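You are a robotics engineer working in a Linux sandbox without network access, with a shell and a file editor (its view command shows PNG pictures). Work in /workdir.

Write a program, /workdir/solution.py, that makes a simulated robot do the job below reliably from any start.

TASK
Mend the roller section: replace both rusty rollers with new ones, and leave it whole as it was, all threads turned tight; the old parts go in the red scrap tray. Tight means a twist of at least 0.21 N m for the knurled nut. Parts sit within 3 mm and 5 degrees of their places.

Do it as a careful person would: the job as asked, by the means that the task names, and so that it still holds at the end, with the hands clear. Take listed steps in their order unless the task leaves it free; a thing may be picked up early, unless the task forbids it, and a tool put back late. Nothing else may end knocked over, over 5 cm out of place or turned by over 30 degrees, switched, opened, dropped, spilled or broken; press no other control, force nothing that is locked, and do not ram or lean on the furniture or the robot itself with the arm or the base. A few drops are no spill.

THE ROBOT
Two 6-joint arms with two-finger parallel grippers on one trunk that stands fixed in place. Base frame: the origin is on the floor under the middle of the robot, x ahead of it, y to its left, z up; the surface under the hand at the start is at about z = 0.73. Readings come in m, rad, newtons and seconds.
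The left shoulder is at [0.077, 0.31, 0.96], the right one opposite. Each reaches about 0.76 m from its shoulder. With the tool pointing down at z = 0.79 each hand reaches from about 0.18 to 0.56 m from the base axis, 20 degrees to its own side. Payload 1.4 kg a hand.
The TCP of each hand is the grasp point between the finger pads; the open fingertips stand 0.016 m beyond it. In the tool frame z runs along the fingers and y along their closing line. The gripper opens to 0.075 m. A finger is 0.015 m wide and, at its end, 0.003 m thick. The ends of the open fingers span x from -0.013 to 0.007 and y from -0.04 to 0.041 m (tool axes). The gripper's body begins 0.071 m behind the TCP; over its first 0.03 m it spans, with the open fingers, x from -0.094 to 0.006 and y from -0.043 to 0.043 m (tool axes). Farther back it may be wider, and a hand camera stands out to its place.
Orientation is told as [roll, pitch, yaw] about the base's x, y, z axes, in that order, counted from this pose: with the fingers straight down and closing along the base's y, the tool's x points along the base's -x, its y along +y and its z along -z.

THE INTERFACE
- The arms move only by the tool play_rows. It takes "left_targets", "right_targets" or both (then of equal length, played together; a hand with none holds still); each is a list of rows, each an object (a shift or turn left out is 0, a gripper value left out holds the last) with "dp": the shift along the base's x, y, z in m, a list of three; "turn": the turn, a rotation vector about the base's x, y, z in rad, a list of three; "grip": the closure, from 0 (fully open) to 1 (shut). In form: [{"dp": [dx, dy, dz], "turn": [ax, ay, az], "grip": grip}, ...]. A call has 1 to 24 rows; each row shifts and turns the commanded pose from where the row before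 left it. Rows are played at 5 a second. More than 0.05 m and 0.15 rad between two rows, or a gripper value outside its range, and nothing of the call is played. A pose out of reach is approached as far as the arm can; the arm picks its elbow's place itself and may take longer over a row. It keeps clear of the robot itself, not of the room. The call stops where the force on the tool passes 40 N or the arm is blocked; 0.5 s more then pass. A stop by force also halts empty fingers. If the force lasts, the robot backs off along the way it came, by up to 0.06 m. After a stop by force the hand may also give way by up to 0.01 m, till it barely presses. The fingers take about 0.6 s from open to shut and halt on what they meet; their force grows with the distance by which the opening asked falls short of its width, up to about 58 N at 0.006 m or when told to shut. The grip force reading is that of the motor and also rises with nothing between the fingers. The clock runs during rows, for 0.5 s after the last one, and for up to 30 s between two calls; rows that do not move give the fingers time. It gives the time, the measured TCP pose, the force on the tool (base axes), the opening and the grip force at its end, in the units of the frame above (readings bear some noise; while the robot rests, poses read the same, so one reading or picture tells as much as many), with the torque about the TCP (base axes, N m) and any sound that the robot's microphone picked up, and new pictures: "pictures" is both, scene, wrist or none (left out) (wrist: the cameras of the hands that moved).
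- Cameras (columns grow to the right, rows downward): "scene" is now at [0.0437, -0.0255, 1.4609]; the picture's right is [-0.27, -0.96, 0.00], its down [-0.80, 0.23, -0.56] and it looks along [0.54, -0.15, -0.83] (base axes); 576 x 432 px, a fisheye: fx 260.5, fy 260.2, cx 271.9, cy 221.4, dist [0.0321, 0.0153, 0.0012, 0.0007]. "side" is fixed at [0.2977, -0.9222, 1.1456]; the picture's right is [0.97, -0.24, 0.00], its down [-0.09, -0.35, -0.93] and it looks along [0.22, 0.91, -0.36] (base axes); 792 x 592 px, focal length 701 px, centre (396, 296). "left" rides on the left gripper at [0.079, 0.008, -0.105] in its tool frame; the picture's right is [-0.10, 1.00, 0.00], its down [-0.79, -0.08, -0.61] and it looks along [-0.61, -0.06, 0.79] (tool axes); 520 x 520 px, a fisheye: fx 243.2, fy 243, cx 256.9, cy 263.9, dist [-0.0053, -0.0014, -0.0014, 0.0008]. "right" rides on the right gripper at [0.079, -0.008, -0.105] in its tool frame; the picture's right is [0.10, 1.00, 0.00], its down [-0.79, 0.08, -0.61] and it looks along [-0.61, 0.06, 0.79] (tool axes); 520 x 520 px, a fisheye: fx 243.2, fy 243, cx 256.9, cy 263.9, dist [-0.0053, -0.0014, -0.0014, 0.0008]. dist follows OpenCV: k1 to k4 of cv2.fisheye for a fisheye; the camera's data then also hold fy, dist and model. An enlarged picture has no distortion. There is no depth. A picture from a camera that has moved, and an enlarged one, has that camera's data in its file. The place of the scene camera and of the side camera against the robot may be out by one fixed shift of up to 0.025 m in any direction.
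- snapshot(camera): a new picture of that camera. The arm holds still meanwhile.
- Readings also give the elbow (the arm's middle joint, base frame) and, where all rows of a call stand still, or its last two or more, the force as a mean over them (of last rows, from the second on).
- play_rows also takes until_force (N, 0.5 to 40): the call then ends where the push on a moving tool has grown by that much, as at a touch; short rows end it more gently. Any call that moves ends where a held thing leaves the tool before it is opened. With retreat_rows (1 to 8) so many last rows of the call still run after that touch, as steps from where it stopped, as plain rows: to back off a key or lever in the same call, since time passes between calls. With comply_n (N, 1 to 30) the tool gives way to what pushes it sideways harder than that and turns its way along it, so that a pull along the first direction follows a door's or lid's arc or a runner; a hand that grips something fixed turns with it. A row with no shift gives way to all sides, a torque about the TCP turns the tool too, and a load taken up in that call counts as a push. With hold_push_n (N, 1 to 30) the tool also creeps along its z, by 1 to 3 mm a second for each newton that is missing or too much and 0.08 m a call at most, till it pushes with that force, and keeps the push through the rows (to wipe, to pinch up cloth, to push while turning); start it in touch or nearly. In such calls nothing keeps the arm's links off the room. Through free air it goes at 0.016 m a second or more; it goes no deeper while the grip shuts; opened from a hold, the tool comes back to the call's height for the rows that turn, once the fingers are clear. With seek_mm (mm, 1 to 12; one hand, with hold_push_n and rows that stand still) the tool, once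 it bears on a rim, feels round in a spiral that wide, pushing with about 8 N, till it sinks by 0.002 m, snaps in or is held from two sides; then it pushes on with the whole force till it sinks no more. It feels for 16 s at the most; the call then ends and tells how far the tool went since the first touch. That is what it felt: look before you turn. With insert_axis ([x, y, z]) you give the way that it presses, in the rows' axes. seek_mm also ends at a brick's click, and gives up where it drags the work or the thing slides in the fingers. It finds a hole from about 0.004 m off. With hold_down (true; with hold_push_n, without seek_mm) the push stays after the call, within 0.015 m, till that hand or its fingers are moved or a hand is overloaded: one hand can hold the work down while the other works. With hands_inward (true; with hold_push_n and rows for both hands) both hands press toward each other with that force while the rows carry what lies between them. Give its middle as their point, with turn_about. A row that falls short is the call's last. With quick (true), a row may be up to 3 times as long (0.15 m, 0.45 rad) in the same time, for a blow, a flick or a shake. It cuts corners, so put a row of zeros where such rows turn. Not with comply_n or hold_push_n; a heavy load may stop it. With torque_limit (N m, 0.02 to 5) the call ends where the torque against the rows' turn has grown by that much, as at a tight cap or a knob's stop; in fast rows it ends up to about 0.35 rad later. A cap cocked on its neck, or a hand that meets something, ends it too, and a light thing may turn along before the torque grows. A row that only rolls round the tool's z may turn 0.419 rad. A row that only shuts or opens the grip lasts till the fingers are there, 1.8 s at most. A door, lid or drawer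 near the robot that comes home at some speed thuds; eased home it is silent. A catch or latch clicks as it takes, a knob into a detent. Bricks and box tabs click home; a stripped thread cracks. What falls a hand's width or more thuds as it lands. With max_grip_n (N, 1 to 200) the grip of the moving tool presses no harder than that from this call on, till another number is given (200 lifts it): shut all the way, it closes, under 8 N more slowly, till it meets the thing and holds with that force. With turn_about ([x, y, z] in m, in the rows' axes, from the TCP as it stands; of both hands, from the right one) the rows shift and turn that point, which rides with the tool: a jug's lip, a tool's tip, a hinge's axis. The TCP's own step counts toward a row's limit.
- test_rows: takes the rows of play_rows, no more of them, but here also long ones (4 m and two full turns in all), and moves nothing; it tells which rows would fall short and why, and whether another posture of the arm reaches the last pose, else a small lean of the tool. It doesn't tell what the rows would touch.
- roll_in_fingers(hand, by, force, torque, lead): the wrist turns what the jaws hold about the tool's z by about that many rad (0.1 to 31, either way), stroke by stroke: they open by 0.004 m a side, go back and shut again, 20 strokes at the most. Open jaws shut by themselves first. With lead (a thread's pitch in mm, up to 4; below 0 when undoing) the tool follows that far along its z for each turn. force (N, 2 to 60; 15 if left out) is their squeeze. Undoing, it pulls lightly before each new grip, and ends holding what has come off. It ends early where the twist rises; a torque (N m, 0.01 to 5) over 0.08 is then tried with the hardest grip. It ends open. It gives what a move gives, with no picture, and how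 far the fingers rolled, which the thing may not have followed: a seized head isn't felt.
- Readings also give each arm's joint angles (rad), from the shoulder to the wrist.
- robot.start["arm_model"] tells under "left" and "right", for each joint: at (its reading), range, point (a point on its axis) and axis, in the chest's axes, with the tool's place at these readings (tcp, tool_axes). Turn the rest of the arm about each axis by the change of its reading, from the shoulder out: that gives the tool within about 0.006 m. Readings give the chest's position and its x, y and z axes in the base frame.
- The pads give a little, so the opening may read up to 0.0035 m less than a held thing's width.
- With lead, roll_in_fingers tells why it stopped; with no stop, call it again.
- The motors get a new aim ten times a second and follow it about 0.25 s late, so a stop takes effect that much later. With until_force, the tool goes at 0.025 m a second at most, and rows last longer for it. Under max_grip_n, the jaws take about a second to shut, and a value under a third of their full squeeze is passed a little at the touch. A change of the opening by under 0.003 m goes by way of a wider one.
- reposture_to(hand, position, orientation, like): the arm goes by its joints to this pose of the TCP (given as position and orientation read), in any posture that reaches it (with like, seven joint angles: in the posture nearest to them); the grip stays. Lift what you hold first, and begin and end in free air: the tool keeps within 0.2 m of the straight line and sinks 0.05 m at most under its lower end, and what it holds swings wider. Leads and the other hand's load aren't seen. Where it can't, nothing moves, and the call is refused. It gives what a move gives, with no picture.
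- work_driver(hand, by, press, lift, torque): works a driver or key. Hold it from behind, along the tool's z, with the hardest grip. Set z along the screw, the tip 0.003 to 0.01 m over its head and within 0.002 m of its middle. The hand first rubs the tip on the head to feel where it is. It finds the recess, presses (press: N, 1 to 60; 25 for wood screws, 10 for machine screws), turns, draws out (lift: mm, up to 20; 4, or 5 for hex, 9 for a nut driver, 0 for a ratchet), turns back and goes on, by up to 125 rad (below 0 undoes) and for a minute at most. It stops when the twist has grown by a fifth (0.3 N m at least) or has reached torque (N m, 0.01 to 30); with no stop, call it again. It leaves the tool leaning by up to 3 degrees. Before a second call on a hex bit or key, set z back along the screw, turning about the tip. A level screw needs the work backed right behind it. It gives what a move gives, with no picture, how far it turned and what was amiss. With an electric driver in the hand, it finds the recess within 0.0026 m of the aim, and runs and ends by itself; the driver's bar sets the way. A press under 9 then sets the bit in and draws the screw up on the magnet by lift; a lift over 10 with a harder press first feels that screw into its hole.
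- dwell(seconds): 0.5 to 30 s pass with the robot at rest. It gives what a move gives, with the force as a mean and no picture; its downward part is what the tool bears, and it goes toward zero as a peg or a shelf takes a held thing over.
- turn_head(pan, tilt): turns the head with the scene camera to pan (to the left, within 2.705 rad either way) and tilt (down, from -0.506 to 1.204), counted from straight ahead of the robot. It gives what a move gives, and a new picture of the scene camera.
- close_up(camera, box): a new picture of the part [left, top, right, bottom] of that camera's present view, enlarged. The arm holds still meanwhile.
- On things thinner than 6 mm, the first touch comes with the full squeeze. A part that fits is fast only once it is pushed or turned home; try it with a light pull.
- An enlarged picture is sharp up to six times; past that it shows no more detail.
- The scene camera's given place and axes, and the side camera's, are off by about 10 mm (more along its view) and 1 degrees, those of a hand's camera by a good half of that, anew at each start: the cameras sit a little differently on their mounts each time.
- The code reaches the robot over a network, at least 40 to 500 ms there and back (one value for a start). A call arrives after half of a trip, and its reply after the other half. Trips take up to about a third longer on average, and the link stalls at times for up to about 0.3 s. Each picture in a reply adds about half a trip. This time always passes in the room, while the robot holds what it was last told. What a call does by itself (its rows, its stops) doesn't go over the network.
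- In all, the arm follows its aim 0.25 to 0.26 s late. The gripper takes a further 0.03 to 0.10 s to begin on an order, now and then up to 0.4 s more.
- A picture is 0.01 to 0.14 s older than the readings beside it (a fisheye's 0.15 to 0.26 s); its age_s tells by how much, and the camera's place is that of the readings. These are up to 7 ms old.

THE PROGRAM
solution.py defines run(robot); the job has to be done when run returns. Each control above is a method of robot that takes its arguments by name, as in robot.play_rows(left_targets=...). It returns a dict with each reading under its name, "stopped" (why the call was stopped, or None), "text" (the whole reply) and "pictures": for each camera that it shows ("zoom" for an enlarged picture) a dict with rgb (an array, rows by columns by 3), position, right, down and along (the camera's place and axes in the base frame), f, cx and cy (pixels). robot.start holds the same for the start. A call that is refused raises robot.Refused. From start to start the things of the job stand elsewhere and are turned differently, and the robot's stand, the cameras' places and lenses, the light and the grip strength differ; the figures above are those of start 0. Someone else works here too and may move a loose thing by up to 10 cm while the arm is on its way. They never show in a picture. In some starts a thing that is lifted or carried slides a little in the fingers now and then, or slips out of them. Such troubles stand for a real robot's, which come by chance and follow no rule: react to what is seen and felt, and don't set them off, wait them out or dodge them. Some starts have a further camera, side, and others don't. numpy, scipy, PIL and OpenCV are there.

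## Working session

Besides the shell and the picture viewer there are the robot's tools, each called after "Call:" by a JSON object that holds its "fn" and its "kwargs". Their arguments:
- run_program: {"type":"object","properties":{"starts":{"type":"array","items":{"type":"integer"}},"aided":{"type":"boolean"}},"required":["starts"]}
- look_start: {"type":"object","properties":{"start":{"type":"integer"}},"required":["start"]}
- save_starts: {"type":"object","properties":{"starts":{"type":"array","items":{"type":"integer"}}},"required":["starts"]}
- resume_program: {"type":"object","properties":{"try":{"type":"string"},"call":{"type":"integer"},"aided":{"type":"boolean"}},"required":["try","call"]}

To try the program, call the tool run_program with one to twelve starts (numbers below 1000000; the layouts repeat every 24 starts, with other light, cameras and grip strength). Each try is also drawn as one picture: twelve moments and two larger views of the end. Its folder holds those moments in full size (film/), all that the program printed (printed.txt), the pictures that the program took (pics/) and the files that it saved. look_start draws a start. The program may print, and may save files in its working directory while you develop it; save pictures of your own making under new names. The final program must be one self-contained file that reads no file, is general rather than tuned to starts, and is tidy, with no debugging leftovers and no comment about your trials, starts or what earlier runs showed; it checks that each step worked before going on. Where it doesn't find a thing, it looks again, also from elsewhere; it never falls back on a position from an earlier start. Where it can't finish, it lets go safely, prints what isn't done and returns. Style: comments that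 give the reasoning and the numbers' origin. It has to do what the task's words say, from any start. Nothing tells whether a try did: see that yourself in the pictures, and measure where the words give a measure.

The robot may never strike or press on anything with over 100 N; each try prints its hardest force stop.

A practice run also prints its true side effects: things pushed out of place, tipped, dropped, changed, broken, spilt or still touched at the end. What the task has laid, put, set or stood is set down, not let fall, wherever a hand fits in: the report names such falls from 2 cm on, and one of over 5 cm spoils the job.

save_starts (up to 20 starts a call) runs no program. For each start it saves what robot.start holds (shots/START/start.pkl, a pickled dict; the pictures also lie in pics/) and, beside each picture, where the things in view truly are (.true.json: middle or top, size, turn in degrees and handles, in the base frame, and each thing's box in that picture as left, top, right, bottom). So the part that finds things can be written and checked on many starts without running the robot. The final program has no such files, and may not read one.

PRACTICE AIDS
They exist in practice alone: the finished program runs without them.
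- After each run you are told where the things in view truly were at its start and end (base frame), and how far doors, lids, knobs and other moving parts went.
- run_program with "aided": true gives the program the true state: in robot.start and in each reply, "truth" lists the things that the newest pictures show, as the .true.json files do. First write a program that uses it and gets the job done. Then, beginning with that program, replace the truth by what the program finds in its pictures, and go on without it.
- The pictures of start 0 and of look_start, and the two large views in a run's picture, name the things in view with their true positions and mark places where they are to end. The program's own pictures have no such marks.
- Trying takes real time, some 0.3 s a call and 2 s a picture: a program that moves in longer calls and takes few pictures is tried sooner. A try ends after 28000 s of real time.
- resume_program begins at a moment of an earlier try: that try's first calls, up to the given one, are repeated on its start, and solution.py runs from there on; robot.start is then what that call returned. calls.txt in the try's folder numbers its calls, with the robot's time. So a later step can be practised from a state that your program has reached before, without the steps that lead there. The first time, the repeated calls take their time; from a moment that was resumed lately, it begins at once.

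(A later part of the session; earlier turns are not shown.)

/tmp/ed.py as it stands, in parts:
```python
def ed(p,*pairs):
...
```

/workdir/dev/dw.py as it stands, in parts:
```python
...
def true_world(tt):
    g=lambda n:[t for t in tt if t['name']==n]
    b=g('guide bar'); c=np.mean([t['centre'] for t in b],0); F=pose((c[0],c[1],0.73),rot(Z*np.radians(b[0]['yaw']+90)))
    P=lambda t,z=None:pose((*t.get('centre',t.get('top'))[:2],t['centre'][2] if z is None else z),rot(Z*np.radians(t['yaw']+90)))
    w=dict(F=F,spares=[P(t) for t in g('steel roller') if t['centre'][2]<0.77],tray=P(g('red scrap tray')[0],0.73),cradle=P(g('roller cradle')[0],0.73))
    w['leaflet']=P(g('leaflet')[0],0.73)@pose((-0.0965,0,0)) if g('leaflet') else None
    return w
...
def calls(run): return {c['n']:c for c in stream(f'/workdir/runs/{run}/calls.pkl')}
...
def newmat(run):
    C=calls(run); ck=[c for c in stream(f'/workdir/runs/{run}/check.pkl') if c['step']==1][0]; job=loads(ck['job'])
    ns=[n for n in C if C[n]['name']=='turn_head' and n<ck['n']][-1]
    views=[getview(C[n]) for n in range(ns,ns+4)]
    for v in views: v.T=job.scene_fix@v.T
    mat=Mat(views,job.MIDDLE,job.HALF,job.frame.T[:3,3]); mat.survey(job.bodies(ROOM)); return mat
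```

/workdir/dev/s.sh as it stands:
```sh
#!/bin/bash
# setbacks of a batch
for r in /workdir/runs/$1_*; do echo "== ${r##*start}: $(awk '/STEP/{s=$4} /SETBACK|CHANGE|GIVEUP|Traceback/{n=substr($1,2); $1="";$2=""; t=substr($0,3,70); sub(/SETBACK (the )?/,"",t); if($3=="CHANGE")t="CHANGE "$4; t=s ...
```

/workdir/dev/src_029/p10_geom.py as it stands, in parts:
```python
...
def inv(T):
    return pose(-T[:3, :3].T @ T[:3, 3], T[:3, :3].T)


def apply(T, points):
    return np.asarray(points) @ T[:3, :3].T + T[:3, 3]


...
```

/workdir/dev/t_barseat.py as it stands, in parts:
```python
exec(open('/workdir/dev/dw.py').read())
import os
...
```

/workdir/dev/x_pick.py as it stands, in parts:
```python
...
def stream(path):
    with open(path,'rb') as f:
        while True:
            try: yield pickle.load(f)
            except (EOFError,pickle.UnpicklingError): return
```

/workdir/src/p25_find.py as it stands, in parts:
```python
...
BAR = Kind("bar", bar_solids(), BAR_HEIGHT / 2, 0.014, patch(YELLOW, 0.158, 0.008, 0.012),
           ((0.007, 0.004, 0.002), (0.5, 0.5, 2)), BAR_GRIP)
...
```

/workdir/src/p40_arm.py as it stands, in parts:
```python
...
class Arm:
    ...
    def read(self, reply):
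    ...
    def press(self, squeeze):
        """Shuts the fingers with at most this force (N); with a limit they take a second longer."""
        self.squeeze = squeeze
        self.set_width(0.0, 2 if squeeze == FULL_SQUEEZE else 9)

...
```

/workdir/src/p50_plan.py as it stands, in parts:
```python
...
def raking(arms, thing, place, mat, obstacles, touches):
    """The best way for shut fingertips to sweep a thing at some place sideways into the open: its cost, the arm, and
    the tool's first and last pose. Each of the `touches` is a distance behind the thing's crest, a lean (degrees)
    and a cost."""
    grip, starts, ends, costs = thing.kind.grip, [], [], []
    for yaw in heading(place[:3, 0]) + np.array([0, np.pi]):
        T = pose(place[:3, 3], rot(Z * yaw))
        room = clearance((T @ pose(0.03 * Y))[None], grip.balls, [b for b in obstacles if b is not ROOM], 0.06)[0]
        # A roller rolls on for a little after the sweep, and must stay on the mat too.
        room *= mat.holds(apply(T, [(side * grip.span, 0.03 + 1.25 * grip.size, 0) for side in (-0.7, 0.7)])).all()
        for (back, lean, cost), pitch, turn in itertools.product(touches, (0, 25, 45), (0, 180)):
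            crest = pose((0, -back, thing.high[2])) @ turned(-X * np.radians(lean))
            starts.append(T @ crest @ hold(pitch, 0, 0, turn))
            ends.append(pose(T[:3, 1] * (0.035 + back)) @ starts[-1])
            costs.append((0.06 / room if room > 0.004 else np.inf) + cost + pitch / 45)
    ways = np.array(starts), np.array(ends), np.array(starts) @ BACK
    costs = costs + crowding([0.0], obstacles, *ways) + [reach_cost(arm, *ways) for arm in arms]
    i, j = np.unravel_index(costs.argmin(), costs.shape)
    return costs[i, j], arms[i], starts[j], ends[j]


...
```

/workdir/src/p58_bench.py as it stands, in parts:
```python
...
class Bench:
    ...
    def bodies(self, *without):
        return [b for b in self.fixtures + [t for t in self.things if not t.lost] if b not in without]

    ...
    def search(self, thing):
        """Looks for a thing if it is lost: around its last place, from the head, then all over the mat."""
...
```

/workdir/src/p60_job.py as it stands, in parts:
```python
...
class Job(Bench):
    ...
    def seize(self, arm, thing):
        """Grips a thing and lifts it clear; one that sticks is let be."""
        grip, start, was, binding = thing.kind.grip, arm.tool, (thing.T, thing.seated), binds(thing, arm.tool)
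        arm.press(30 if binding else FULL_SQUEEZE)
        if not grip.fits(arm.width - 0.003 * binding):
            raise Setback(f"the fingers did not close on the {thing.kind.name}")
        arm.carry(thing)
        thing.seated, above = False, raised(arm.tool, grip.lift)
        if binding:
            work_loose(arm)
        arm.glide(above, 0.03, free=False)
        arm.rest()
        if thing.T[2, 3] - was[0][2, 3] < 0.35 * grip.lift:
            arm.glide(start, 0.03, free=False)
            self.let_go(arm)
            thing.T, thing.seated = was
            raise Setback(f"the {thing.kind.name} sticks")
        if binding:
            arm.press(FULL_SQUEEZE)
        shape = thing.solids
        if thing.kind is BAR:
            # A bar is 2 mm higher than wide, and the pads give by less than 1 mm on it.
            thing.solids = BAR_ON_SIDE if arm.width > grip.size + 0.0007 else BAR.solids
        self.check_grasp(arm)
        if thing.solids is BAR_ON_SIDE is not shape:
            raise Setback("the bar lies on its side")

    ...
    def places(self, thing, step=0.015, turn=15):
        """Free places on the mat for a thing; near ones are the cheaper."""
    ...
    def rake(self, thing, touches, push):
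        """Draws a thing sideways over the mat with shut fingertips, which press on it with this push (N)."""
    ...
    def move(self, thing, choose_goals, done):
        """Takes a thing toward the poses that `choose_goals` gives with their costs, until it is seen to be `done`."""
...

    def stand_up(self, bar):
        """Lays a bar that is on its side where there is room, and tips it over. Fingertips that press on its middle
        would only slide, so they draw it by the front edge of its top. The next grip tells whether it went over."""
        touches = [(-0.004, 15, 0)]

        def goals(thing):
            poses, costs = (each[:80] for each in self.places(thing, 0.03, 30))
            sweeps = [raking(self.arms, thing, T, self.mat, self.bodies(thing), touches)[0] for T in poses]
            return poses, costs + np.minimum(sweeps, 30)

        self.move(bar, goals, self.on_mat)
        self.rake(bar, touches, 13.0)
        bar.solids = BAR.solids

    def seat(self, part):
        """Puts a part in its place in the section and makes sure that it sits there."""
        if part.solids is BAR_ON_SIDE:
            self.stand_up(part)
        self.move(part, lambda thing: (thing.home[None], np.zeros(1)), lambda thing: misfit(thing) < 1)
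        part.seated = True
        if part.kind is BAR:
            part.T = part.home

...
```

```bash
cd /workdir; cat > /tmp/t4.py <<'E'
exec(open('/workdir/dev/dw.py').read())
import re
for run in sys.argv[1:]:
    L=open(f'runs/{run}/out.txt').read().split('\n'); C=calls(run); F=list(stream(f'runs/{run}/check.pkl'))[-1]['F']
    def bar(n,p):
        while n in C and not [t for t in C[n]['r'].get('truth',[]) if t['name']=='guide bar' and t['centre'][2]<0.75]: n+=1
        return [t for t in C[n]['r']['truth'] if t['name']=='guide bar' and t['centre'][2]<0.75][0] if n in C else None
    for i,l in enumerate(L):
        if 'RAKE' in l and 'tilt(true) 90' in l:
            n=int(l[1:].split()[0]); m=[x for x in L[i+1:i+6] if ' F[' in x]
            if not m: continue
            n2=int(m[0][1:].split()[0]); a,b=bar(n,0),bar(n2+1,0)
            if b is None: continue
            s=re.sub(r'\s+',' ',m[0].split(']',1)[1]).replace('[ ','[')
            print(run[-3:],n,'t',b.get('tilt'),'moved %.0f'%(1e3*np.linalg.norm(np.array(b['centre'])-a['centre'])),re.search(r'err \[.*?\]',l)[0].replace('  ',' '),s[:105])
E
python3 /tmp/t4.py 031_start121 031_start122 031_start130
```

```text
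121 137 t 180 moved 17 err [ 0.7 -2.3 1.2]  [5.5 8.6] F[-0. -1. 1.] [6.3 6.4] F[-4. 1. 9.] [31. -9.4] F[-3. 4. 6.] [30.4 40.4] F[0. -0. -2.]
121 231 t 0 moved 17 err [ 0.8 -1.7 1.4]  [4.6 9.6] F[-0. 0. 1.] [6.6 6.6] F[3. -1. 9.] [32. -9.3] F[-3. 4. 5.] [31.4 42.1] F[2. 0. -2.]
121 319 t 180 moved 17 err [ 0.2 -2.6 1.3]  [4.2 9.2] F[0. -0. 1.] [5.7 5.6] F[-3. 1. 14.] [32.1 -9.6] F[-3. 4. 6.] [31.3 40.5] F[-0. 0. -2.]
122 145 t 90 moved 4 err [-1.7 1.8 0.7]  [2.8 8.9] F[0. 1. 1.] [3. 6.3] F[-1. 3. 14.] [9.6 6.4] F[-6. -1. 11.] [9. 55.5] F[-1. 0. -3.]
122 173 t 180 moved 17 err [-1.9 3.6 1.3]  [3.7 9. ] F[1. 1. 1.] [5. 7.4] F[-1. 2. 7.] [33.6 -7.9] F[-2. 0. 2.] [34.4 42.5] F[0. 0. -2.]
122 259 t 90 moved 57 err [-0.9 -2.4 1. ]  [4.7 8.2] F[1. 0. 2.] [8.1 -2.1] F[-1. -0. 1.] [15.8 -9.3] F[-5. -1. 4.] [15.4 41.4] F[0. -0. -2.]
122 289 t 90 moved 0 err [-1.1 3.  1.6]  [5.4 10.8] F[1. 2. 5.] [5.7 9.3] F[1. 3. 18.] [7.7 8.6] F[-2. -2. 14.] [8.9 59.8] F[0. -1. -0.]
122 318 t 90 moved 1 err [-0.8 1.5 1.1]  [3.7 9.8] F[0. -0. 2.] [4.4 6.5] F[-1. 1. 15.] [7.7 6.2] F[-5. -2. 10.] [7.3 56.7] F[0. 1. -2.]
130 134 t 90 moved 1 err [ 1.1 62.5 1.4]  [3.6 8.5] F[-0. -1. 1.] [5.5 6. ] F[-2. 0. 9.] [41.2 -3.6] F[2. -0. 0.] [40.8 45.9] F[-0. -0. -1.]
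130 164 t 90 moved 0 err [-0.4 1.8 1.2]  [4.7 8.7] F[-0. 0. 1.] [6.1 5.9] F[-1. -0. 8.] [40.1 -2.8] F[1. -0. 1.] [39.3 48.4] F[0. -1. -1.]
130 192 t 0 moved 17 err [-1.2 1.9 1.9]  [4.7 8.1] F[2. 1. 1.] [5.8 7.5] F[4. -0. 10.] [30.2 -9.4] F[-5. -2. 7.] [29.5 40.2] F[0. 1. -2.]
130 277 t 90 moved 0 err [-0.3 1.8 1.6]  [3.8 8.3] F[-2. -0. 3.] [5.6 6.1] F[-2. 1. 8.] [40.9 -3.8] F[1. 0. 1.] [40.2 47.7] F[1. -0. -2.]
130 303 t 90 moved 1 err [-0.4 1.7 1.9]  [3.6 7.5] F[-2. 1. 1.] [5.1 6. ] F[-2. 3. 8.] [41. -4.] F[-2. 1. 1.] [40.3 46.7] F[-0. 0. -2.]
```

```bash
cd /workdir; python3 /tmp/t4.py 030_start120 030_start122 | grep -v 'moved 0 err.*\[ *\]' | awk '{$1=""; print}' | sed -e 's/err \[[^]]*\]//' -e 's/\[[-0-9. ]*\] F\[[^]]*\]//' -e 's/\[[^]]*\] F\[[^]]*\]* *$//' | cut -c1-90 | head -24
```

```text
 104 t 90 moved 0   [3.6 7.1] F[3. 2. 4.] [44.1 -7.6] F[-3. -2. 0.] 
 116 t 90 moved 1   [2.8 7. ] F[0. -0. 5.] [7.8 6.5] F[-7. 1. 15.] 
 126 t 0 moved 17   [7.5 7.4] F[0. -1. 6.] [43.9 -8.2] F[-3. -2. 1.] 
 146 t 90 moved 0   [4.6 7.1] F[0. 2. 9.] [33.9 -9.2] F[-4. -1. 8.] 
 156 t 90 moved 10   [1.3 6.1] F[-2. -3. 6.] [19.9 6.3] F[-4. -1. 8.] 
 166 t 180 moved 17   [4.4 5.9] F[-2. -1. 9.] [41. -1.6] F[2. 1. 0.] 
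 186 t 90 moved 0   [2.7 7. ] F[1. 1. -0.] [41.2 -0.8] F[2. 2. -2.] 
 196 t 90 moved 0   [2.5 6.4] F[-2. -2. 8.] [47.9 -1.2] F[2. 2. -2.] 
 206 t 180 moved 17   [7.8 6.6] F[-2. -1. 9.] [55.5 -9.4] F[3. 2. 0.] 
 226 t 90 moved 8   [2.2 6.1] F[0. 2. 12.] [39.2 1.4] F[-0. -0. -1.] 
 238 t 0 moved 17   [8.6 7.1] F[0. 2. 6.] [42.6 -8.2] F[-3. -2. 1.] 
 258 t 90 moved 10   [2.1 6.7] F[-0. -1. 10.] [14.4 5.8] F[-5. 0. 13.] 
 268 t 180 moved 17   [5.6 5.9] F[-1. 0. 14.] [52.4 -6.6] F[1. -0. -1.] 
 288 t 90 moved 26   [3. 5.8] F[-1. 2. 15.] [31.5 6. ] F[5. 2. 5.] 
 300 t 90 moved 16   [0.7 6.6] F[1. 2. 6.] [25.4 6.2] F[-5. -1. 7.] 
 310 t 90 moved 16   [0.4 6.5] F[-4. -1. 6.] [22.2 6.4] F[-5. 1. 7.] 
 320 t 90 moved 0   [5.1 5.5] F[-4. -0. 13.] [42.5 -3.9] F[1. 1. -1.] 
 330 t 90 moved 0   [5.8 5.8] F[-4. -2. 7.] [42.1 -1.4] F[2. 2. -1.] 
 340 t 180 moved 17   [6.7 6. ] F[-1. -1. 8.] [56. -9.6] F[3. 1. -2.] 
 363 t 90 moved 1   [6.4 7.2] F[1. -1. 1.] [49.4 -1.7] F[2. 2. -2.] 
 129 t 90 moved 0   [4.1 7.5] F[-1. 0. 7.] [43.2 -3.6] F[-3. 2. 1.] 
 139 t 90 moved 18   [0. 5.5] F[-2. 1. 11.] [20.5 5.4] F[-7. 0. 11.] 
 153 t 180 moved 24   [4.5 5. ] F[-3. 2. 10.] [36.4 -3.1] F[-5. 2. 6.] 
```

```bash
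cd /workdir; python3 - <<'E'
exec(open('/workdir/dev/ed.py').read())
ed('src/p60_job.py',
'arm.press(30 if binding','arm.press(36 if binding',
('''    def stand_up(self, bar):''','''    def seat(self, part):'''),
'''    def stand_up(self, bar):
        """Lays a bar that is on its side where there is room, and tips it over. Fingertips that draw it by the middle
        of its top only make it slide, so they try places near the front edge until it has moved on by about its
        width. The next grip tells whether it really went over."""
        touches = [(-ahead, 15, 0) for ahead in (0.0055, 0.004, 0.007, 0.005)]

        def goals(thing):
            poses, costs = (each[:80] for each in self.places(thing, 0.03, 30))
            sweeps = [raking(self.arms, thing, T, self.mat, self.bodies(thing), touches[:1])[0] for T in poses]
            return poses, costs + np.minimum(sweeps, 30)

        self.move(bar, goals, self.on_mat)
        bar.solids, before = BAR.solids, bar.T
        for touch in touches:
            self.rake(bar, [touch], 11.0)
            self.search(bar)
            if abs(apply(inv(before), bar.T[:3, 3])[1]) > 0.012:
                break

''')
ed('src/p50_plan.py','(0.035 + back)','(0.045 + back)')
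E
dev/mk.sh '{}'; cp -r src dev/src_032
```

```text
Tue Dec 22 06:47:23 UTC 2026
```

Call:
{"fn": "run_program", "kwargs": {"starts": [244,240,242,243,245,247,249,250,252,254,256,261], "aided": true}}

```text
start 244: the program ran to its end; ended at 2021 s after 699 calls; force stops 2, the hardest at 40 N; side effects: none; picture: runs/032_start244/film.png
truly, at the start (base frame, m): steel roller middle [0.436, 0.271, 0.75], turned -73.0 degrees; steel roller middle [0.545, -0.105, 0.774], turned -90.0 degrees; steel roller middle [0.417, 0.061, 0.75], turned 93.0 degrees; steel roller middle [0.545, -0.245, 0.774], turned -90.0 degrees; guide bar middle [0.452, -0.14, 0.789], turned -90.0 degrees; guide bar middle [0.638, -0.14, 0.789], turned -90.0 degrees; knurled nut middle [0.452, -0.14, 0.808], turned -90.0 degrees; knurled nut middle [0.638, -0.14, 0.808], turned -90.0 degrees; rusty roller middle [0.545, -0.035, 0.774], turned -90.0 degrees; rusty roller middle [0.545, -0.175, 0.774], turned -90.0 degrees; red scrap tray top [0.515, -0.475, 0.733], turned -90.0 degrees; roller cradle middle [0.515, 0.18, 0.74], turned -90.0 degrees; scrap tray middle [0.515, -0.475, 0.752], turned -90.0 degrees
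truly, at the end (base frame, m): steel roller middle [0.547, -0.035, 0.774], turned -90.0 degrees; steel roller middle [0.545, -0.105, 0.774], turned -90.0 degrees; steel roller middle [0.546, -0.175, 0.774], turned 90.0 degrees; steel roller middle [0.545, -0.245, 0.774], turned -90.0 degrees; guide bar middle [0.452, -0.14, 0.789], turned -90.0 degrees; guide bar middle [0.639, -0.14, 0.789], turned -90.0 degrees; knurled nut middle [0.452, -0.14, 0.808], turned 5.0 degrees; knurled nut middle [0.638, -0.14, 0.808], turned -58.0 degrees; rusty roller middle [0.499, -0.501, 0.754], turned -91.0 degrees; rusty roller middle [0.515, -0.448, 0.754], turned -99.0 degrees; red scrap tray top [0.515, -0.475, 0.733], turned -90.0 degrees; spare reflector middle [0.495, 0.685, 0.739], turned 10.0 degrees; brown mailer right front ear middle [0.363, 0.885, 0.731], turned to -0.0 degrees (shut 90.0, open 0.0)
truly, parts that move: brown mailer right front ear turns from 90 (shut) to 0 (open) degrees: -0 at the start, -0 to -0 on the way, -0 at the end; brown mailer right inner wall turns from 90 (shut) to 0 (open) degrees: 0 at the start, 0 to 0 on the way, 0 at the end; brown mailer right wall top turns from 90 (shut) to 0 (open) degrees: 0 at the start, 0 to 0 on the way, 0 at the end; brown mailer right outer wall turns from 90 (shut) to 0 (open) degrees: 0 at the start, 0 to 0 on the way, 0 at the end

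start 240: the program ran to its end; ended at 1681 s after 537 calls; force stops 1, the hardest at 40 N; side effects: none; picture: runs/032_start240/film.png
truly, at the start (base frame, m): steel roller middle [0.521, 0.363, 0.75], turned -90.0 degrees; steel roller middle [0.495, -0.055, 0.774], turned -90.0 degrees; steel roller middle [0.502, 0.174, 0.758], turned -125.0 degrees; steel roller middle [0.495, -0.195, 0.774], turned -90.0 degrees; guide bar middle [0.402, -0.09, 0.789], turned -90.0 degrees; guide bar middle [0.588, -0.09, 0.789], turned -90.0 degrees; knurled nut middle [0.402, -0.09, 0.808], turned -90.0 degrees; knurled nut middle [0.588, -0.09, 0.808], turned -90.0 degrees; rusty roller middle [0.495, 0.015, 0.774], turned -90.0 degrees; rusty roller middle [0.495, -0.125, 0.774], turned -90.0 degrees; red scrap tray top [0.465, -0.425, 0.733], turned -90.0 degrees; roller cradle middle [0.523, 0.204, 0.74], turned -125.0 degrees; scrap tray middle [0.465, -0.425, 0.752], turned -90.0 degrees
truly, at the end (base frame, m): steel roller middle [0.496, 0.015, 0.774], turned -90.0 degrees; steel roller middle [0.495, -0.055, 0.774], turned -90.0 degrees; steel roller middle [0.497, -0.125, 0.774], turned -90.0 degrees; steel roller middle [0.495, -0.195, 0.774], turned -90.0 degrees; guide bar middle [0.402, -0.09, 0.789], turned -90.0 degrees; guide bar middle [0.589, -0.09, 0.789], turned -90.0 degrees; knurled nut middle [0.402, -0.09, 0.808], turned -103.0 degrees; knurled nut middle [0.588, -0.09, 0.808], turned -76.0 degrees; rusty roller middle [0.465, -0.463, 0.754], turned -90.0 degrees; rusty roller middle [0.466, -0.399, 0.754], turned -82.0 degrees; red scrap tray top [0.465, -0.425, 0.733], turned -90.0 degrees; spare reflector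 middle [0.445, 0.735, 0.739], turned 10.0 degrees; scrap tray middle [0.465, -0.425, 0.752], turned -90.0 degrees; brown mailer right front ear middle [0.313, 0.935, 0.731], turned to -0.0 degrees (shut 90.0, open 0.0)
truly, parts that move: brown mailer right front ear turns from 90 (shut) to 0 (open) degrees: -0 at the start, -0 to -0 on the way, -0 at the end; brown mailer right inner wall turns from 90 (shut) to 0 (open) degrees: 0 at the start, 0 to 0 on the way, 0 at the end; brown mailer right wall top turns from 90 (shut) to 0 (open) degrees: 0 at the start, 0 to 0 on the way, 0 at the end; brown mailer right outer wall turns from 90 (shut) to 0 (open) degrees: 0 at the start, 0 to 0 on the way, 0 at the end

start 242: the program ran to its end; ended at 1333 s after 483 calls; force stops 0; side effects: none; picture: runs/032_start242/film.png
truly, at the start (base frame, m): steel roller middle [0.401, 0.44, 0.75], turned -54.0 degrees; steel roller middle [0.445, -0.005, 0.774], turned -90.0 degrees; steel roller middle [0.57, 0.211, 0.75], turned 142.0 degrees; steel roller middle [0.445, -0.145, 0.774], turned -90.0 degrees; guide bar middle [0.352, -0.04, 0.789], turned -90.0 degrees; guide bar middle [0.538, -0.04, 0.789], turned -90.0 degrees; knurled nut middle [0.352, -0.04, 0.808], turned -90.0 degrees; knurled nut middle [0.538, -0.04, 0.808], turned -90.0 degrees; rusty roller middle [0.445, 0.065, 0.774], turned -90.0 degrees; rusty roller middle [0.445, -0.075, 0.774], turned -90.0 degrees; red scrap tray top [0.415, -0.375, 0.733], turned -90.0 degrees; roller cradle middle [0.415, 0.28, 0.74], turned -90.0 degrees; scrap tray middle [0.415, -0.375, 0.752], turned -90.0 degrees
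truly, at the end (base frame, m): steel roller middle [0.446, 0.065, 0.774], turned -90.0 degrees; steel roller middle [0.445, -0.005, 0.774], turned -90.0 degrees; steel roller middle [0.446, -0.075, 0.774], turned 90.0 degrees; steel roller middle [0.445, -0.145, 0.774], turned -90.0 degrees; guide bar middle [0.352, -0.04, 0.789], turned -90.0 degrees; guide bar middle [0.538, -0.04, 0.789], turned -90.0 degrees; knurled nut middle [0.352, -0.04, 0.808], turned -41.0 degrees; knurled nut middle [0.538, -0.04, 0.808], turned -101.0 degrees; rusty roller middle [0.414, -0.411, 0.754], turned -90.0 degrees; rusty roller middle [0.414, -0.35, 0.754], turned -81.0 degrees; red scrap tray top [0.415, -0.375, 0.733], turned -90.0 degrees; spare reflector middle [0.395, 0.785, 0.739], turned 10.0 degrees; divider middle [0.435, -0.805, 0.786], turned -90.0 degrees; scrap tray middle [0.415, -0.375, 0.752], turned -90.0 degrees
truly, parts that move: brown mailer right inner wall turns from 90 (shut) to 0 (open) degrees: 0 at the start, 0 to 0 on the way, 0 at the end

start 243: the program ran to its end; ended at 1426 s after 506 calls; force stops 0; side effects: none; picture: runs/032_start243/film.png
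truly, at the start (base frame, m): steel roller middle [0.386, 0.326, 0.75], turned -56.0 degrees; steel roller middle [0.495, -0.055, 0.774], turned -90.0 degrees; steel roller middle [0.53, 0.108, 0.75], turned -89.0 degrees; steel roller middle [0.495, -0.195, 0.774], turned -90.0 degrees; guide bar middle [0.402, -0.09, 0.789], turned -90.0 degrees; guide bar middle [0.588, -0.09, 0.789], turned -90.0 degrees; knurled nut middle [0.402, -0.09, 0.808], turned -90.0 degrees; knurled nut middle [0.588, -0.09, 0.808], turned -90.0 degrees; rusty roller middle [0.495, 0.015, 0.774], turned -90.0 degrees; rusty roller middle [0.495, -0.125, 0.774], turned -90.0 degrees; red scrap tray top [0.465, -0.425, 0.733], turned -90.0 degrees; roller cradle middle [0.465, 0.23, 0.74], turned -90.0 degrees; scrap tray middle [0.465, -0.425, 0.752], turned -90.0 degrees
truly, at the end (base frame, m): steel roller middle [0.497, 0.015, 0.774], turned -90.0 degrees; steel roller middle [0.495, -0.055, 0.774], turned -90.0 degrees; steel roller middle [0.498, -0.125, 0.774], turned -90.0 degrees; steel roller middle [0.495, -0.195, 0.774], turned -90.0 degrees; guide bar middle [0.402, -0.09, 0.789], turned -90.0 degrees; guide bar middle [0.588, -0.09, 0.789], turned -90.0 degrees; knurled nut middle [0.402, -0.09, 0.808], turned -152.0 degrees; knurled nut middle [0.588, -0.09, 0.808], turned -7.0 degrees; rusty roller middle [0.478, -0.45, 0.754], turned -90.0 degrees; rusty roller middle [0.464, -0.396, 0.754], turned -81.0 degrees; red scrap tray top [0.465, -0.425, 0.733], turned -90.0 degrees; spare reflector middle [0.445, 0.735, 0.739], turned 10.0 degrees; scrap tray middle [0.465, -0.425, 0.752], turned -90.0 degrees; brown mailer right front ear middle [0.313, 0.935, 0.731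], turned to -0.0 degrees (shut 90.0, open 0.0); brown mailer right inner wall middle [0.41, 0.861, 0.731], turned to 0.0 degrees (shut 90.0, open 0.0)
truly, parts that move: brown mailer right front ear turns from 90 (shut) to 0 (open) degrees: -0 at the start, -0 to -0 on the way, -0 at the end; brown mailer right inner wall turns from 90 (shut) to 0 (open) degrees: 0 at the start, 0 to 0 on the way, 0 at the end; brown mailer right wall top turns from 90 (shut) to 0 (open) degrees: 0 at the start, 0 to 0 on the way, 0 at the end

start 245: the program ran to its end; ended at 1448 s after 523 calls; force stops 0; side effects: none; picture: runs/032_start245/film.png
truly, at the start (base frame, m): steel roller middle [0.435, 0.297, 0.75], turned 58.0 degrees; steel roller middle [0.495, -0.155, 0.774], turned -90.0 degrees; steel roller middle [0.503, 0.066, 0.758], turned -62.0 degrees; steel roller middle [0.495, -0.295, 0.774], turned -90.0 degrees; guide bar middle [0.402, -0.19, 0.789], turned -90.0 degrees; guide bar middle [0.588, -0.19, 0.789], turned -90.0 degrees; knurled nut middle [0.402, -0.19, 0.808], turned -90.0 degrees; knurled nut middle [0.588, -0.19, 0.808], turned -90.0 degrees; rusty roller middle [0.495, -0.085, 0.774], turned -90.0 degrees; rusty roller middle [0.495, -0.225, 0.774], turned -90.0 degrees; red scrap tray top [0.465, -0.525, 0.733], turned -90.0 degrees; roller cradle middle [0.486, 0.098, 0.74], turned -62.0 degrees; scrap tray middle [0.465, -0.525, 0.752], turned -90.0 degrees
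truly, at the end (base frame, m): steel roller middle [0.496, -0.085, 0.774], turned 90.0 degrees; steel roller middle [0.495, -0.155, 0.774], turned -90.0 degrees; steel roller middle [0.497, -0.225, 0.774], turned -90.0 degrees; steel roller middle [0.495, -0.295, 0.774], turned -90.0 degrees; guide bar middle [0.402, -0.191, 0.789], turned -90.0 degrees; guide bar middle [0.588, -0.19, 0.789], turned -90.0 degrees; knurled nut middle [0.402, -0.19, 0.808], turned -29.0 degrees; knurled nut middle [0.588, -0.19, 0.808], turned -80.0 degrees; rusty roller middle [0.466, -0.562, 0.754], turned -90.0 degrees; rusty roller middle [0.465, -0.497, 0.754], turned -81.0 degrees; red scrap tray top [0.465, -0.525, 0.733], turned -90.0 degrees; brown mailer right front ear middle [0.313, 0.835, 0.731], turned to -0.0 degrees (shut 90.0, open 0.0); spare reflector middle [0.445, 0.635, 0.739], turned 10.0 degrees; brown mailer right inner wall middle [0.41, 0.761, 0.731], turned to 0.0 degrees (shut 90.0, open 0.0); brown mailer right wall top middle [0.41, 0.795, 0.731], turned to 0.0 degrees (shut 90.0, open 0.0); scrap tray middle [0.465, -0.525, 0.752], turned -90.0 degrees
truly, parts that move: brown mailer right inner wall turns from 90 (shut) to 0 (open) degrees: 0 at the start, 0 to 0 on the way, 0 at the end; brown mailer right front ear turns from 90 (shut) to 0 (open) degrees: -0 at the start, -0 to -0 on the way, -0 at the end; brown mailer right wall top turns from 90 (shut) to 0 (open) degrees: 0 at the start, 0 to 0 on the way, 0 at the end; brown mailer right outer wall turns from 90 (shut) to 0 (open) degrees: 0 at the start, 0 to 0 on the way, 0 at the end

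start 247: the program ran to its end; ended at 1139 s after 441 calls; force stops 0; side effects: none; picture: runs/032_start247/film.png
truly, at the start (base frame, m): steel roller middle [0.462, 0.329, 0.758], turned -102.0 degrees; steel roller middle [0.395, -0.005, 0.774], turned -90.0 degrees; steel roller middle [0.347, 0.182, 0.75], turned 81.0 degrees; steel roller middle [0.395, -0.145, 0.774], turned -90.0 degrees; guide bar middle [0.302, -0.04, 0.789], turned -90.0 degrees; guide bar middle [0.488, -0.04, 0.789], turned -90.0 degrees; knurled nut middle [0.302, -0.04, 0.808], turned -90.0 degrees; knurled nut middle [0.488, -0.04, 0.808], turned -90.0 degrees; rusty roller middle [0.395, 0.065, 0.774], turned -90.0 degrees; rusty roller middle [0.395, -0.075, 0.774], turned -90.0 degrees; red scrap tray top [0.365, -0.375, 0.733], turned -90.0 degrees; scrap tray middle [0.365, -0.375, 0.752], turned -90.0 degrees; roller cradle middle [0.455, 0.294, 0.74], turned -102.0 degrees; leaflet middle [0.666, -0.105, 0.863], turned -78.0 degrees
truly, at the end (base frame, m): steel roller middle [0.395, 0.065, 0.774], turned -90.0 degrees; steel roller middle [0.395, -0.005, 0.774], turned -90.0 degrees; steel roller middle [0.396, -0.075, 0.774], turned 90.0 degrees; steel roller middle [0.395, -0.145, 0.774], turned -90.0 degrees; guide bar middle [0.302, -0.04, 0.789], turned -90.0 degrees; guide bar middle [0.488, -0.04, 0.789], turned -90.0 degrees; knurled nut middle [0.302, -0.04, 0.808], turned 175.0 degrees; knurled nut middle [0.488, -0.04, 0.808], turned -23.0 degrees; rusty roller middle [0.364, -0.336, 0.754], turned -90.0 degrees; rusty roller middle [0.365, -0.401, 0.754], turned -99.0 degrees; red scrap tray top [0.365, -0.375, 0.733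], turned -90.0 degrees; divider middle [0.385, -0.805, 0.786], turned -90.0 degrees; spare reflector middle [0.345, 0.785, 0.739], turned 10.0 degrees; slotted stand middle [0.385, -0.855, 0.745], turned -90.0 degrees; scrap tray middle [0.365, -0.375, 0.752], turned -90.0 degrees; order card middle [0.385, -0.906, 0.775], turned 0.0 degrees
truly, parts that move: brown mailer right inner wall turns from 90 (shut) to 0 (open) degrees: 0 at the start, 0 to 0 on the way, 0 at the end

start 249: the program ran to its end; ended at 1413 s after 509 calls; force stops 0; side effects: none; picture: runs/032_start249/film.png
truly, at the start (base frame, m): steel roller middle [0.564, 0.228, 0.75], turned 82.0 degrees; steel roller middle [0.445, 0.045, 0.774], turned -90.0 degrees; steel roller middle [0.448, 0.337, 0.758], turned -87.0 degrees; steel roller middle [0.445, -0.095, 0.774], turned -90.0 degrees; guide bar middle [0.352, 0.01, 0.789], turned -90.0 degrees; guide bar middle [0.538, 0.01, 0.789], turned -90.0 degrees; knurled nut middle [0.352, 0.01, 0.808], turned -90.0 degrees; knurled nut middle [0.538, 0.01, 0.808], turned -90.0 degrees; rusty roller middle [0.445, 0.115, 0.774], turned -90.0 degrees; rusty roller middle [0.445, -0.025, 0.774], turned -90.0 degrees; red scrap tray top [0.415, -0.325, 0.733], turned -90.0 degrees; roller cradle middle [0.446, 0.373, 0.74], turned -87.0 degrees; scrap tray middle [0.415, -0.325, 0.752], turned -90.0 degrees
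truly, at the end (base frame, m): steel roller middle [0.446, -0.025, 0.774], turned 90.0 degrees; steel roller middle [0.445, 0.045, 0.774], turned -90.0 degrees; steel roller middle [0.444, 0.115, 0.774], turned -90.0 degrees; steel roller middle [0.445, -0.095, 0.774], turned -90.0 degrees; guide bar middle [0.352, 0.01, 0.789], turned -90.0 degrees; guide bar middle [0.538, 0.01, 0.789], turned -90.0 degrees; knurled nut middle [0.352, 0.01, 0.808], turned -41.0 degrees; knurled nut middle [0.538, 0.01, 0.808], turned -118.0 degrees; rusty roller middle [0.413, -0.366, 0.754], turned -90.0 degrees; rusty roller middle [0.413, -0.301, 0.754], turned -82.0 degrees; red scrap tray top [0.415, -0.325, 0.733], turned -90.0 degrees; divider middle [0.435, -0.755, 0.786], turned -90.0 degrees; spare reflector middle [0.395, 0.835, 0.739], turned 10.0 degrees; slotted stand middle [0.435, -0.805, 0.745], turned -90.0 degrees; order card middle [0.435, -0.856, 0.775], turned 0.0 degrees
truly, parts that move: brown mailer right inner wall turns from 90 (shut) to 0 (open) degrees: 0 at the start, 0 to 0 on the way, 0 at the end

start 250: the program ran to its end; ended at 281 s after 78 calls; force stops 0; side effects: none; picture: runs/032_start250/film.png
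truly, at the start (base frame, m): steel roller middle [0.455, 0.591, 0.75], turned -139.0 degrees; steel roller middle [0.424, 0.417, 0.774], turned -45.0 degrees; steel roller middle [0.266, 0.354, 0.75], turned -127.0 degrees; steel roller middle [0.523, 0.318, 0.774], turned -45.0 degrees; guide bar middle [0.383, 0.327, 0.789], turned -45.0 degrees; guide bar middle [0.515, 0.458, 0.789], turned -45.0 degrees; knurled nut middle [0.383, 0.327, 0.808], turned -45.0 degrees; knurled nut middle [0.515, 0.458, 0.808], turned -45.0 degrees; rusty roller middle [0.375, 0.467, 0.774], turned -45.0 degrees; rusty roller middle [0.474, 0.368, 0.774], turned -45.0 degrees; red scrap tray top [0.665, 0.134, 0.733], turned -45.0 degrees; roller cradle middle [0.202, 0.598, 0.74], turned -45.0 degrees
truly, at the end (base frame, m): steel roller middle [0.455, 0.591, 0.75], turned -139.0 degrees; steel roller middle [0.424, 0.417, 0.774], turned -45.0 degrees; steel roller middle [0.266, 0.354, 0.75], turned -127.0 degrees; steel roller middle [0.523, 0.318, 0.774], turned -45.0 degrees; guide bar middle [0.383, 0.327, 0.789], turned -45.0 degrees; guide bar middle [0.515, 0.458, 0.789], turned -45.0 degrees; knurled nut middle [0.384, 0.256, 0.74], turned -66.0 degrees; knurled nut middle [0.515, 0.458, 0.808], turned -45.0 degrees; rusty roller middle [0.375, 0.467, 0.774], turned -45.0 degrees; rusty roller middle [0.474, 0.368, 0.774], turned -45.0 degrees; red scrap tray top [0.665, 0.134, 0.733], turned -45.0 degrees; roller cradle middle [0.202, 0.598, 0.74], turned -45.0 degrees
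GIVEUP taking the nuts off a nut is out of reach

start 252: the program ran to its end; ended at 1506 s after 516 calls; force stops 0; side effects: none; picture: runs/032_start252/film.png
truly, at the start (base frame, m): steel roller middle [0.379, 0.393, 0.758], turned -80.0 degrees; steel roller middle [0.445, 0.045, 0.774], turned -90.0 degrees; steel roller middle [0.547, 0.228, 0.75], turned -70.0 degrees; steel roller middle [0.445, -0.095, 0.774], turned -90.0 degrees; guide bar middle [0.352, 0.01, 0.789], turned -90.0 degrees; guide bar middle [0.538, 0.01, 0.789], turned -90.0 degrees; knurled nut middle [0.352, 0.01, 0.808], turned -90.0 degrees; knurled nut middle [0.538, 0.01, 0.808], turned -90.0 degrees; rusty roller middle [0.445, 0.115, 0.774], turned -90.0 degrees; rusty roller middle [0.445, -0.025, 0.774], turned -90.0 degrees; red scrap tray top [0.415, -0.325, 0.733], turned -90.0 degrees; roller cradle middle [0.386, 0.358, 0.74], turned -80.0 degrees; scrap tray middle [0.415, -0.325, 0.752], turned -90.0 degrees; leaflet middle [0.667, -0.072, 0.863], turned -90.0 degrees
truly, at the end (base frame, m): steel roller middle [0.447, 0.115, 0.774], turned -90.0 degrees; steel roller middle [0.445, 0.045, 0.774], turned -90.0 degrees; steel roller middle [0.448, -0.025, 0.774], turned -90.0 degrees; steel roller middle [0.445, -0.095, 0.774], turned -90.0 degrees; guide bar middle [0.352, 0.011, 0.789], turned -90.0 degrees; guide bar middle [0.538, 0.011, 0.789], turned -90.0 degrees; knurled nut middle [0.352, 0.01, 0.808], turned -95.0 degrees; knurled nut middle [0.538, 0.01, 0.808], turned -58.0 degrees; rusty roller middle [0.414, -0.288, 0.754], turned -90.0 degrees; rusty roller middle [0.413, -0.354, 0.754], turned -98.0 degrees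; red scrap tray top [0.415, -0.325, 0.733], turned -90.0 degrees; divider middle [0.435, -0.755, 0.786], turned -90.0 degrees; spare reflector middle [0.395, 0.835, 0.739], turned 10.0 degrees; roller cradle middle [0.386, 0.358, 0.74], turned -80.0 degrees; slotted stand middle [0.435, -0.805, 0.745], turned -90.0 degrees; order card middle [0.435, -0.856, 0.775], turned 0.0 degrees

start 254: the program ran to its end; ended at 1267 s after 449 calls; force stops 0; side effects: none; picture: runs/032_start254/film.png
truly, at the start (base frame, m): steel roller middle [0.307, 0.309, 0.758], turned -72.0 degrees; steel roller middle [0.395, -0.055, 0.774], turned -90.0 degrees; steel roller middle [0.3, 0.119, 0.75], turned -101.0 degrees; steel roller middle [0.395, -0.195, 0.774], turned -90.0 degrees; guide bar middle [0.302, -0.09, 0.789], turned -90.0 degrees; guide bar middle [0.488, -0.09, 0.789], turned -90.0 degrees; knurled nut middle [0.302, -0.09, 0.808], turned -90.0 degrees; knurled nut middle [0.488, -0.09, 0.808], turned -90.0 degrees; rusty roller middle [0.395, 0.015, 0.774], turned -90.0 degrees; rusty roller middle [0.395, -0.125, 0.774], turned -90.0 degrees; red scrap tray top [0.365, -0.425, 0.733], turned -90.0 degrees; roller cradle middle [0.318, 0.274, 0.74], turned -72.0 degrees; scrap tray middle [0.365, -0.425, 0.752], turned -90.0 degrees
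truly, at the end (base frame, m): steel roller middle [0.395, 0.015, 0.774], turned -90.0 degrees; steel roller middle [0.395, -0.055, 0.774], turned -90.0 degrees; steel roller middle [0.395, -0.125, 0.774], turned 90.0 degrees; steel roller middle [0.395, -0.195, 0.774], turned -90.0 degrees; guide bar middle [0.302, -0.09, 0.789], turned -90.0 degrees; guide bar middle [0.488, -0.09, 0.789], turned -90.0 degrees; knurled nut middle [0.302, -0.09, 0.808], turned -88.0 degrees; knurled nut middle [0.488, -0.09, 0.808], turned -26.0 degrees; rusty roller middle [0.362, -0.463, 0.754], turned -90.0 degrees; rusty roller middle [0.367, -0.397, 0.754], turned -82.0 degrees; red scrap tray top [0.365, -0.425, 0.733], turned -90.0 degrees; spare reflector middle [0.345, 0.735, 0.739], turned 10.0 degrees; divider middle [0.385, -0.855, 0.786], turned -90.0 degrees; scrap tray middle [0.365, -0.425, 0.752], turned -90.0 degrees; brown mailer right inner wall middle [0.31, 0.861, 0.731], turned to 0.0 degrees (shut 90.0, open 0.0); brown mailer right wall top middle [0.31, 0.895, 0.731], turned to 0.0 degrees (shut 90.0, open 0.0)
truly, parts that move: brown mailer right inner wall turns from 90 (shut) to 0 (open) degrees: 0 at the start, 0 to 0 on the way, 0 at the end; brown mailer right wall top turns from 90 (shut) to 0 (open) degrees: 0 at the start, 0 to 0 on the way, 0 at the end; brown mailer right front ear turns from 90 (shut) to 0 (open) degrees: -0 at the start, -0 to -0 on the way, -0 at the end

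start 256: the program ran to its end; ended at 1839 s after 609 calls; force stops 0; side effects: none; picture: runs/032_start256/film.png
truly, at the start (base frame, m): steel roller middle [0.418, 0.34, 0.758], turned -101.0 degrees; steel roller middle [0.495, -0.005, 0.774], turned -90.0 degrees; steel roller middle [0.428, 0.265, 0.758], turned -102.0 degrees; steel roller middle [0.495, -0.145, 0.774], turned -90.0 degrees; guide bar middle [0.402, -0.04, 0.789], turned -90.0 degrees; guide bar middle [0.588, -0.04, 0.789], turned -90.0 degrees; knurled nut middle [0.402, -0.04, 0.808], turned -90.0 degrees; knurled nut middle [0.588, -0.04, 0.808], turned -90.0 degrees; rusty roller middle [0.495, 0.065, 0.774], turned -90.0 degrees; rusty roller middle [0.495, -0.075, 0.774], turned -90.0 degrees; red scrap tray top [0.465, -0.375, 0.733], turned -90.0 degrees; scrap tray middle [0.465, -0.375, 0.752], turned -90.0 degrees; roller cradle middle [0.411, 0.304, 0.74], turned -101.0 degrees
truly, at the end (base frame, m): steel roller middle [0.494, 0.065, 0.774], turned 90.0 degrees; steel roller middle [0.495, -0.005, 0.774], turned -90.0 degrees; steel roller middle [0.497, -0.075, 0.774], turned -90.0 degrees; steel roller middle [0.495, -0.145, 0.774], turned -90.0 degrees; guide bar middle [0.402, -0.04, 0.789], turned -90.0 degrees; guide bar middle [0.588, -0.04, 0.789], turned -90.0 degrees; knurled nut middle [0.402, -0.04, 0.808], turned -47.0 degrees; knurled nut middle [0.588, -0.04, 0.808], turned -91.0 degrees; rusty roller middle [0.463, -0.413, 0.754], turned -90.0 degrees; rusty roller middle [0.464, -0.347, 0.754], turned -81.0 degrees; red scrap tray top [0.465, -0.375, 0.733], turned -90.0 degrees; spare reflector middle [0.445, 0.785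, 0.739], turned 10.0 degrees
truly, parts that move: brown mailer right inner wall turns from 90 (shut) to 0 (open) degrees: 0 at the start, 0 to 0 on the way, 0 at the end

start 261: the program ran to its end; ended at 1393 s after 522 calls; force stops 0; side effects: none; picture: runs/032_start261/film.png
truly, at the start (base frame, m): steel roller middle [0.237, 0.508, 0.758], turned -52.0 degrees; steel roller middle [0.495, 0.276, 0.774], turned -45.0 degrees; steel roller middle [0.473, 0.465, 0.75], turned -39.0 degrees; steel roller middle [0.594, 0.177, 0.774], turned -45.0 degrees; guide bar middle [0.454, 0.185, 0.789], turned -45.0 degrees; guide bar middle [0.585, 0.317, 0.789], turned -45.0 degrees; knurled nut middle [0.454, 0.185, 0.808], turned -45.0 degrees; knurled nut middle [0.585, 0.317, 0.808], turned -45.0 degrees; rusty roller middle [0.445, 0.325, 0.774], turned -45.0 degrees; rusty roller middle [0.544, 0.226, 0.774], turned -45.0 degrees; red scrap tray top [0.735, -0.007, 0.733], turned -45.0 degrees; roller cradle middle [0.259, 0.48, 0.74], turned -52.0 degrees
truly, at the end (base frame, m): steel roller middle [0.444, 0.324, 0.774], turned -45.0 degrees; steel roller middle [0.495, 0.276, 0.774], turned -45.0 degrees; steel roller middle [0.545, 0.227, 0.774], turned -45.0 degrees; steel roller middle [0.594, 0.177, 0.774], turned -45.0 degrees; guide bar middle [0.454, 0.185, 0.789], turned -45.0 degrees; guide bar middle [0.585, 0.316, 0.789], turned -45.0 degrees; knurled nut middle [0.454, 0.185, 0.808], turned 10.0 degrees; knurled nut middle [0.585, 0.317, 0.808], turned -55.0 degrees; rusty roller middle [0.729, 0.0, 0.754], turned -45.0 degrees; rusty roller middle [0.774, -0.045, 0.754], turned -45.0 degrees; red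 scrap tray top [0.735, -0.006, 0.733], turned -45.0 degrees; roller cradle middle [0.259, 0.479, 0.74], turned -52.0 degrees; spare reflector middle [-0.099, 0.799, 0.739], turned 55.0 degrees
```

```bash
cd /workdir; dev/s.sh 032 | cut -c1-420; tail -12 runs/032_start250/out.txt | cut -c1-170; head -9 runs/032_start250/out.txt | cut -c1-170
```

```text
== 240:  | s8@145 stopped in row 2 (right hand): the force o | s16@309 stopped in row 12 (right hand): the held t | s16@327 bar lies on its side
== 242:  | s14@261 CHANGE cradle
== 243: 
== 244:  | s8@174 nut is not where it was | s10@218 bar sticks | s10@229 stopped in row 5 (right hand): the held th | s10@251 stopped in row 5 (right hand): the arm was | s10@258 stopped in row 9 (right hand): the force o | s10@263 stopped in row 8 (right hand): the force o | s10@282 stopped in row 5 (right hand): the held th+ | s12@357 CHANGE cradle | s13@397 new roller did not go down into its place | s17@503 nut h
== 245:  | s10@162 fingers did not get around the bar | s11@195 CHANGE nut | s17@348 nut has been moved
== 247:  | s18@363 nut has been moved
== 249:  | s10@175 fingers did not get around the bar | s14@263 stopped in row 9 (left hand): the held thi
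== 250:  | s8@76 GIVEUP taking the nuts off a nut is out of
== 252:  | s8@144 CHANGE cradle | s13@236 stopped in row 10 (left hand): the held th
== 254:  | s13@205 CHANGE cradle
== 256:  | s14@287 stopped in row 10 (left hand): the held th
== 261:  | s11@181 stopped in row 12 (right hand): the arm wa+
[60 241]   pull False 1.7 mm -18 N; 0.2 mm 0 N;
[62 248]   stroke 6.29 w 28.5 G 52.5 Tz 0.0 F [-3.0, -1.4, -0.5] at [0.2 0.4 7.6]
[65 251]   pull True 21.9 mm -2 N;
[66 251]   look l placed 0.95 [ 0.2 -0.1 -0.2 -0.  -0.1  0.1]
[66 251]   grasp nut  w 28.5 [-93.3   0.3 111.9 -42.7   0.3] slid [ 0.6 -0.1 -0.3  0.  -0.1  0. ] err [-0.3 -0.   3.9] yaw 0.0 tilt(true) 0.0
[69 260]   look l placed 0.72 [ 1.9 -0.2  0.7  0.  -0.1 -0.1]
[69 260]   grasp nut  w 28.5 [-141.6  -50.3   32.1   32.2    0.2] slid [ 0.3  0.  -0.3 -0.  -0.1 -0. ] err [-0.5  0.2  3.1] yaw 0.0 tilt(true) 0.0
[73 267]  lower True [-142.8  -50.5   13.7   32.3   -0.1] F [-0.6, -0.1, 6.6]
[76 271]   look l placed 0.79 [-0.4 -0.1 -0.7  0.   0.1 -0. ]
[76 271]   locate nut 89 [-142.4  -50.3   14.2   32.3   -0.1] moved [ 0.2  0.4  0.5  0.  -0.  -0. ] err [0.1 0.2 4.2] yaw 0.0 tilt(true) 0.0
[76 271] STEP 8 take_off nut cpu 72
[76 271] GIVEUP taking the nuts off a nut is out of reach
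[0 0] STEP 0 survey cpu 0
[9 18]  frame [448.71 381.7  730.  ] 44.1 leaflet [array([219.5, -38.3,  -0. ,   6. ,  -0. ])]
[9 18]    scrap tray [ -30.5 -334.2   -0.    -0.1   -0. ] 
[9 18]    cradle [-29.4 318.    0.   -1.1   0. ] err [ -0.1  -1.9 -10. ] yaw -1.1 tilt(true) 0.0
[9 18]    new roller [-156.5  103.    20.   -82.9    1.7] err [0.1 0.8 0. ] yaw -0.9 tilt(true) 0.0
[9 18]    new roller LOST err [  0.4 -35.  -44. ] yaw 0.0 tilt(true) 0.0
[9 18] STEP 1 calibrate cpu 31
[12 60]   look r placed 0.83 [  3.6 -22.4  -8.6  -4.7   0.4  -1.3]
[14 64]   look r placed 0.89 [-2.1 -3.7  0.7 -0.7  0.  -0.4]
```

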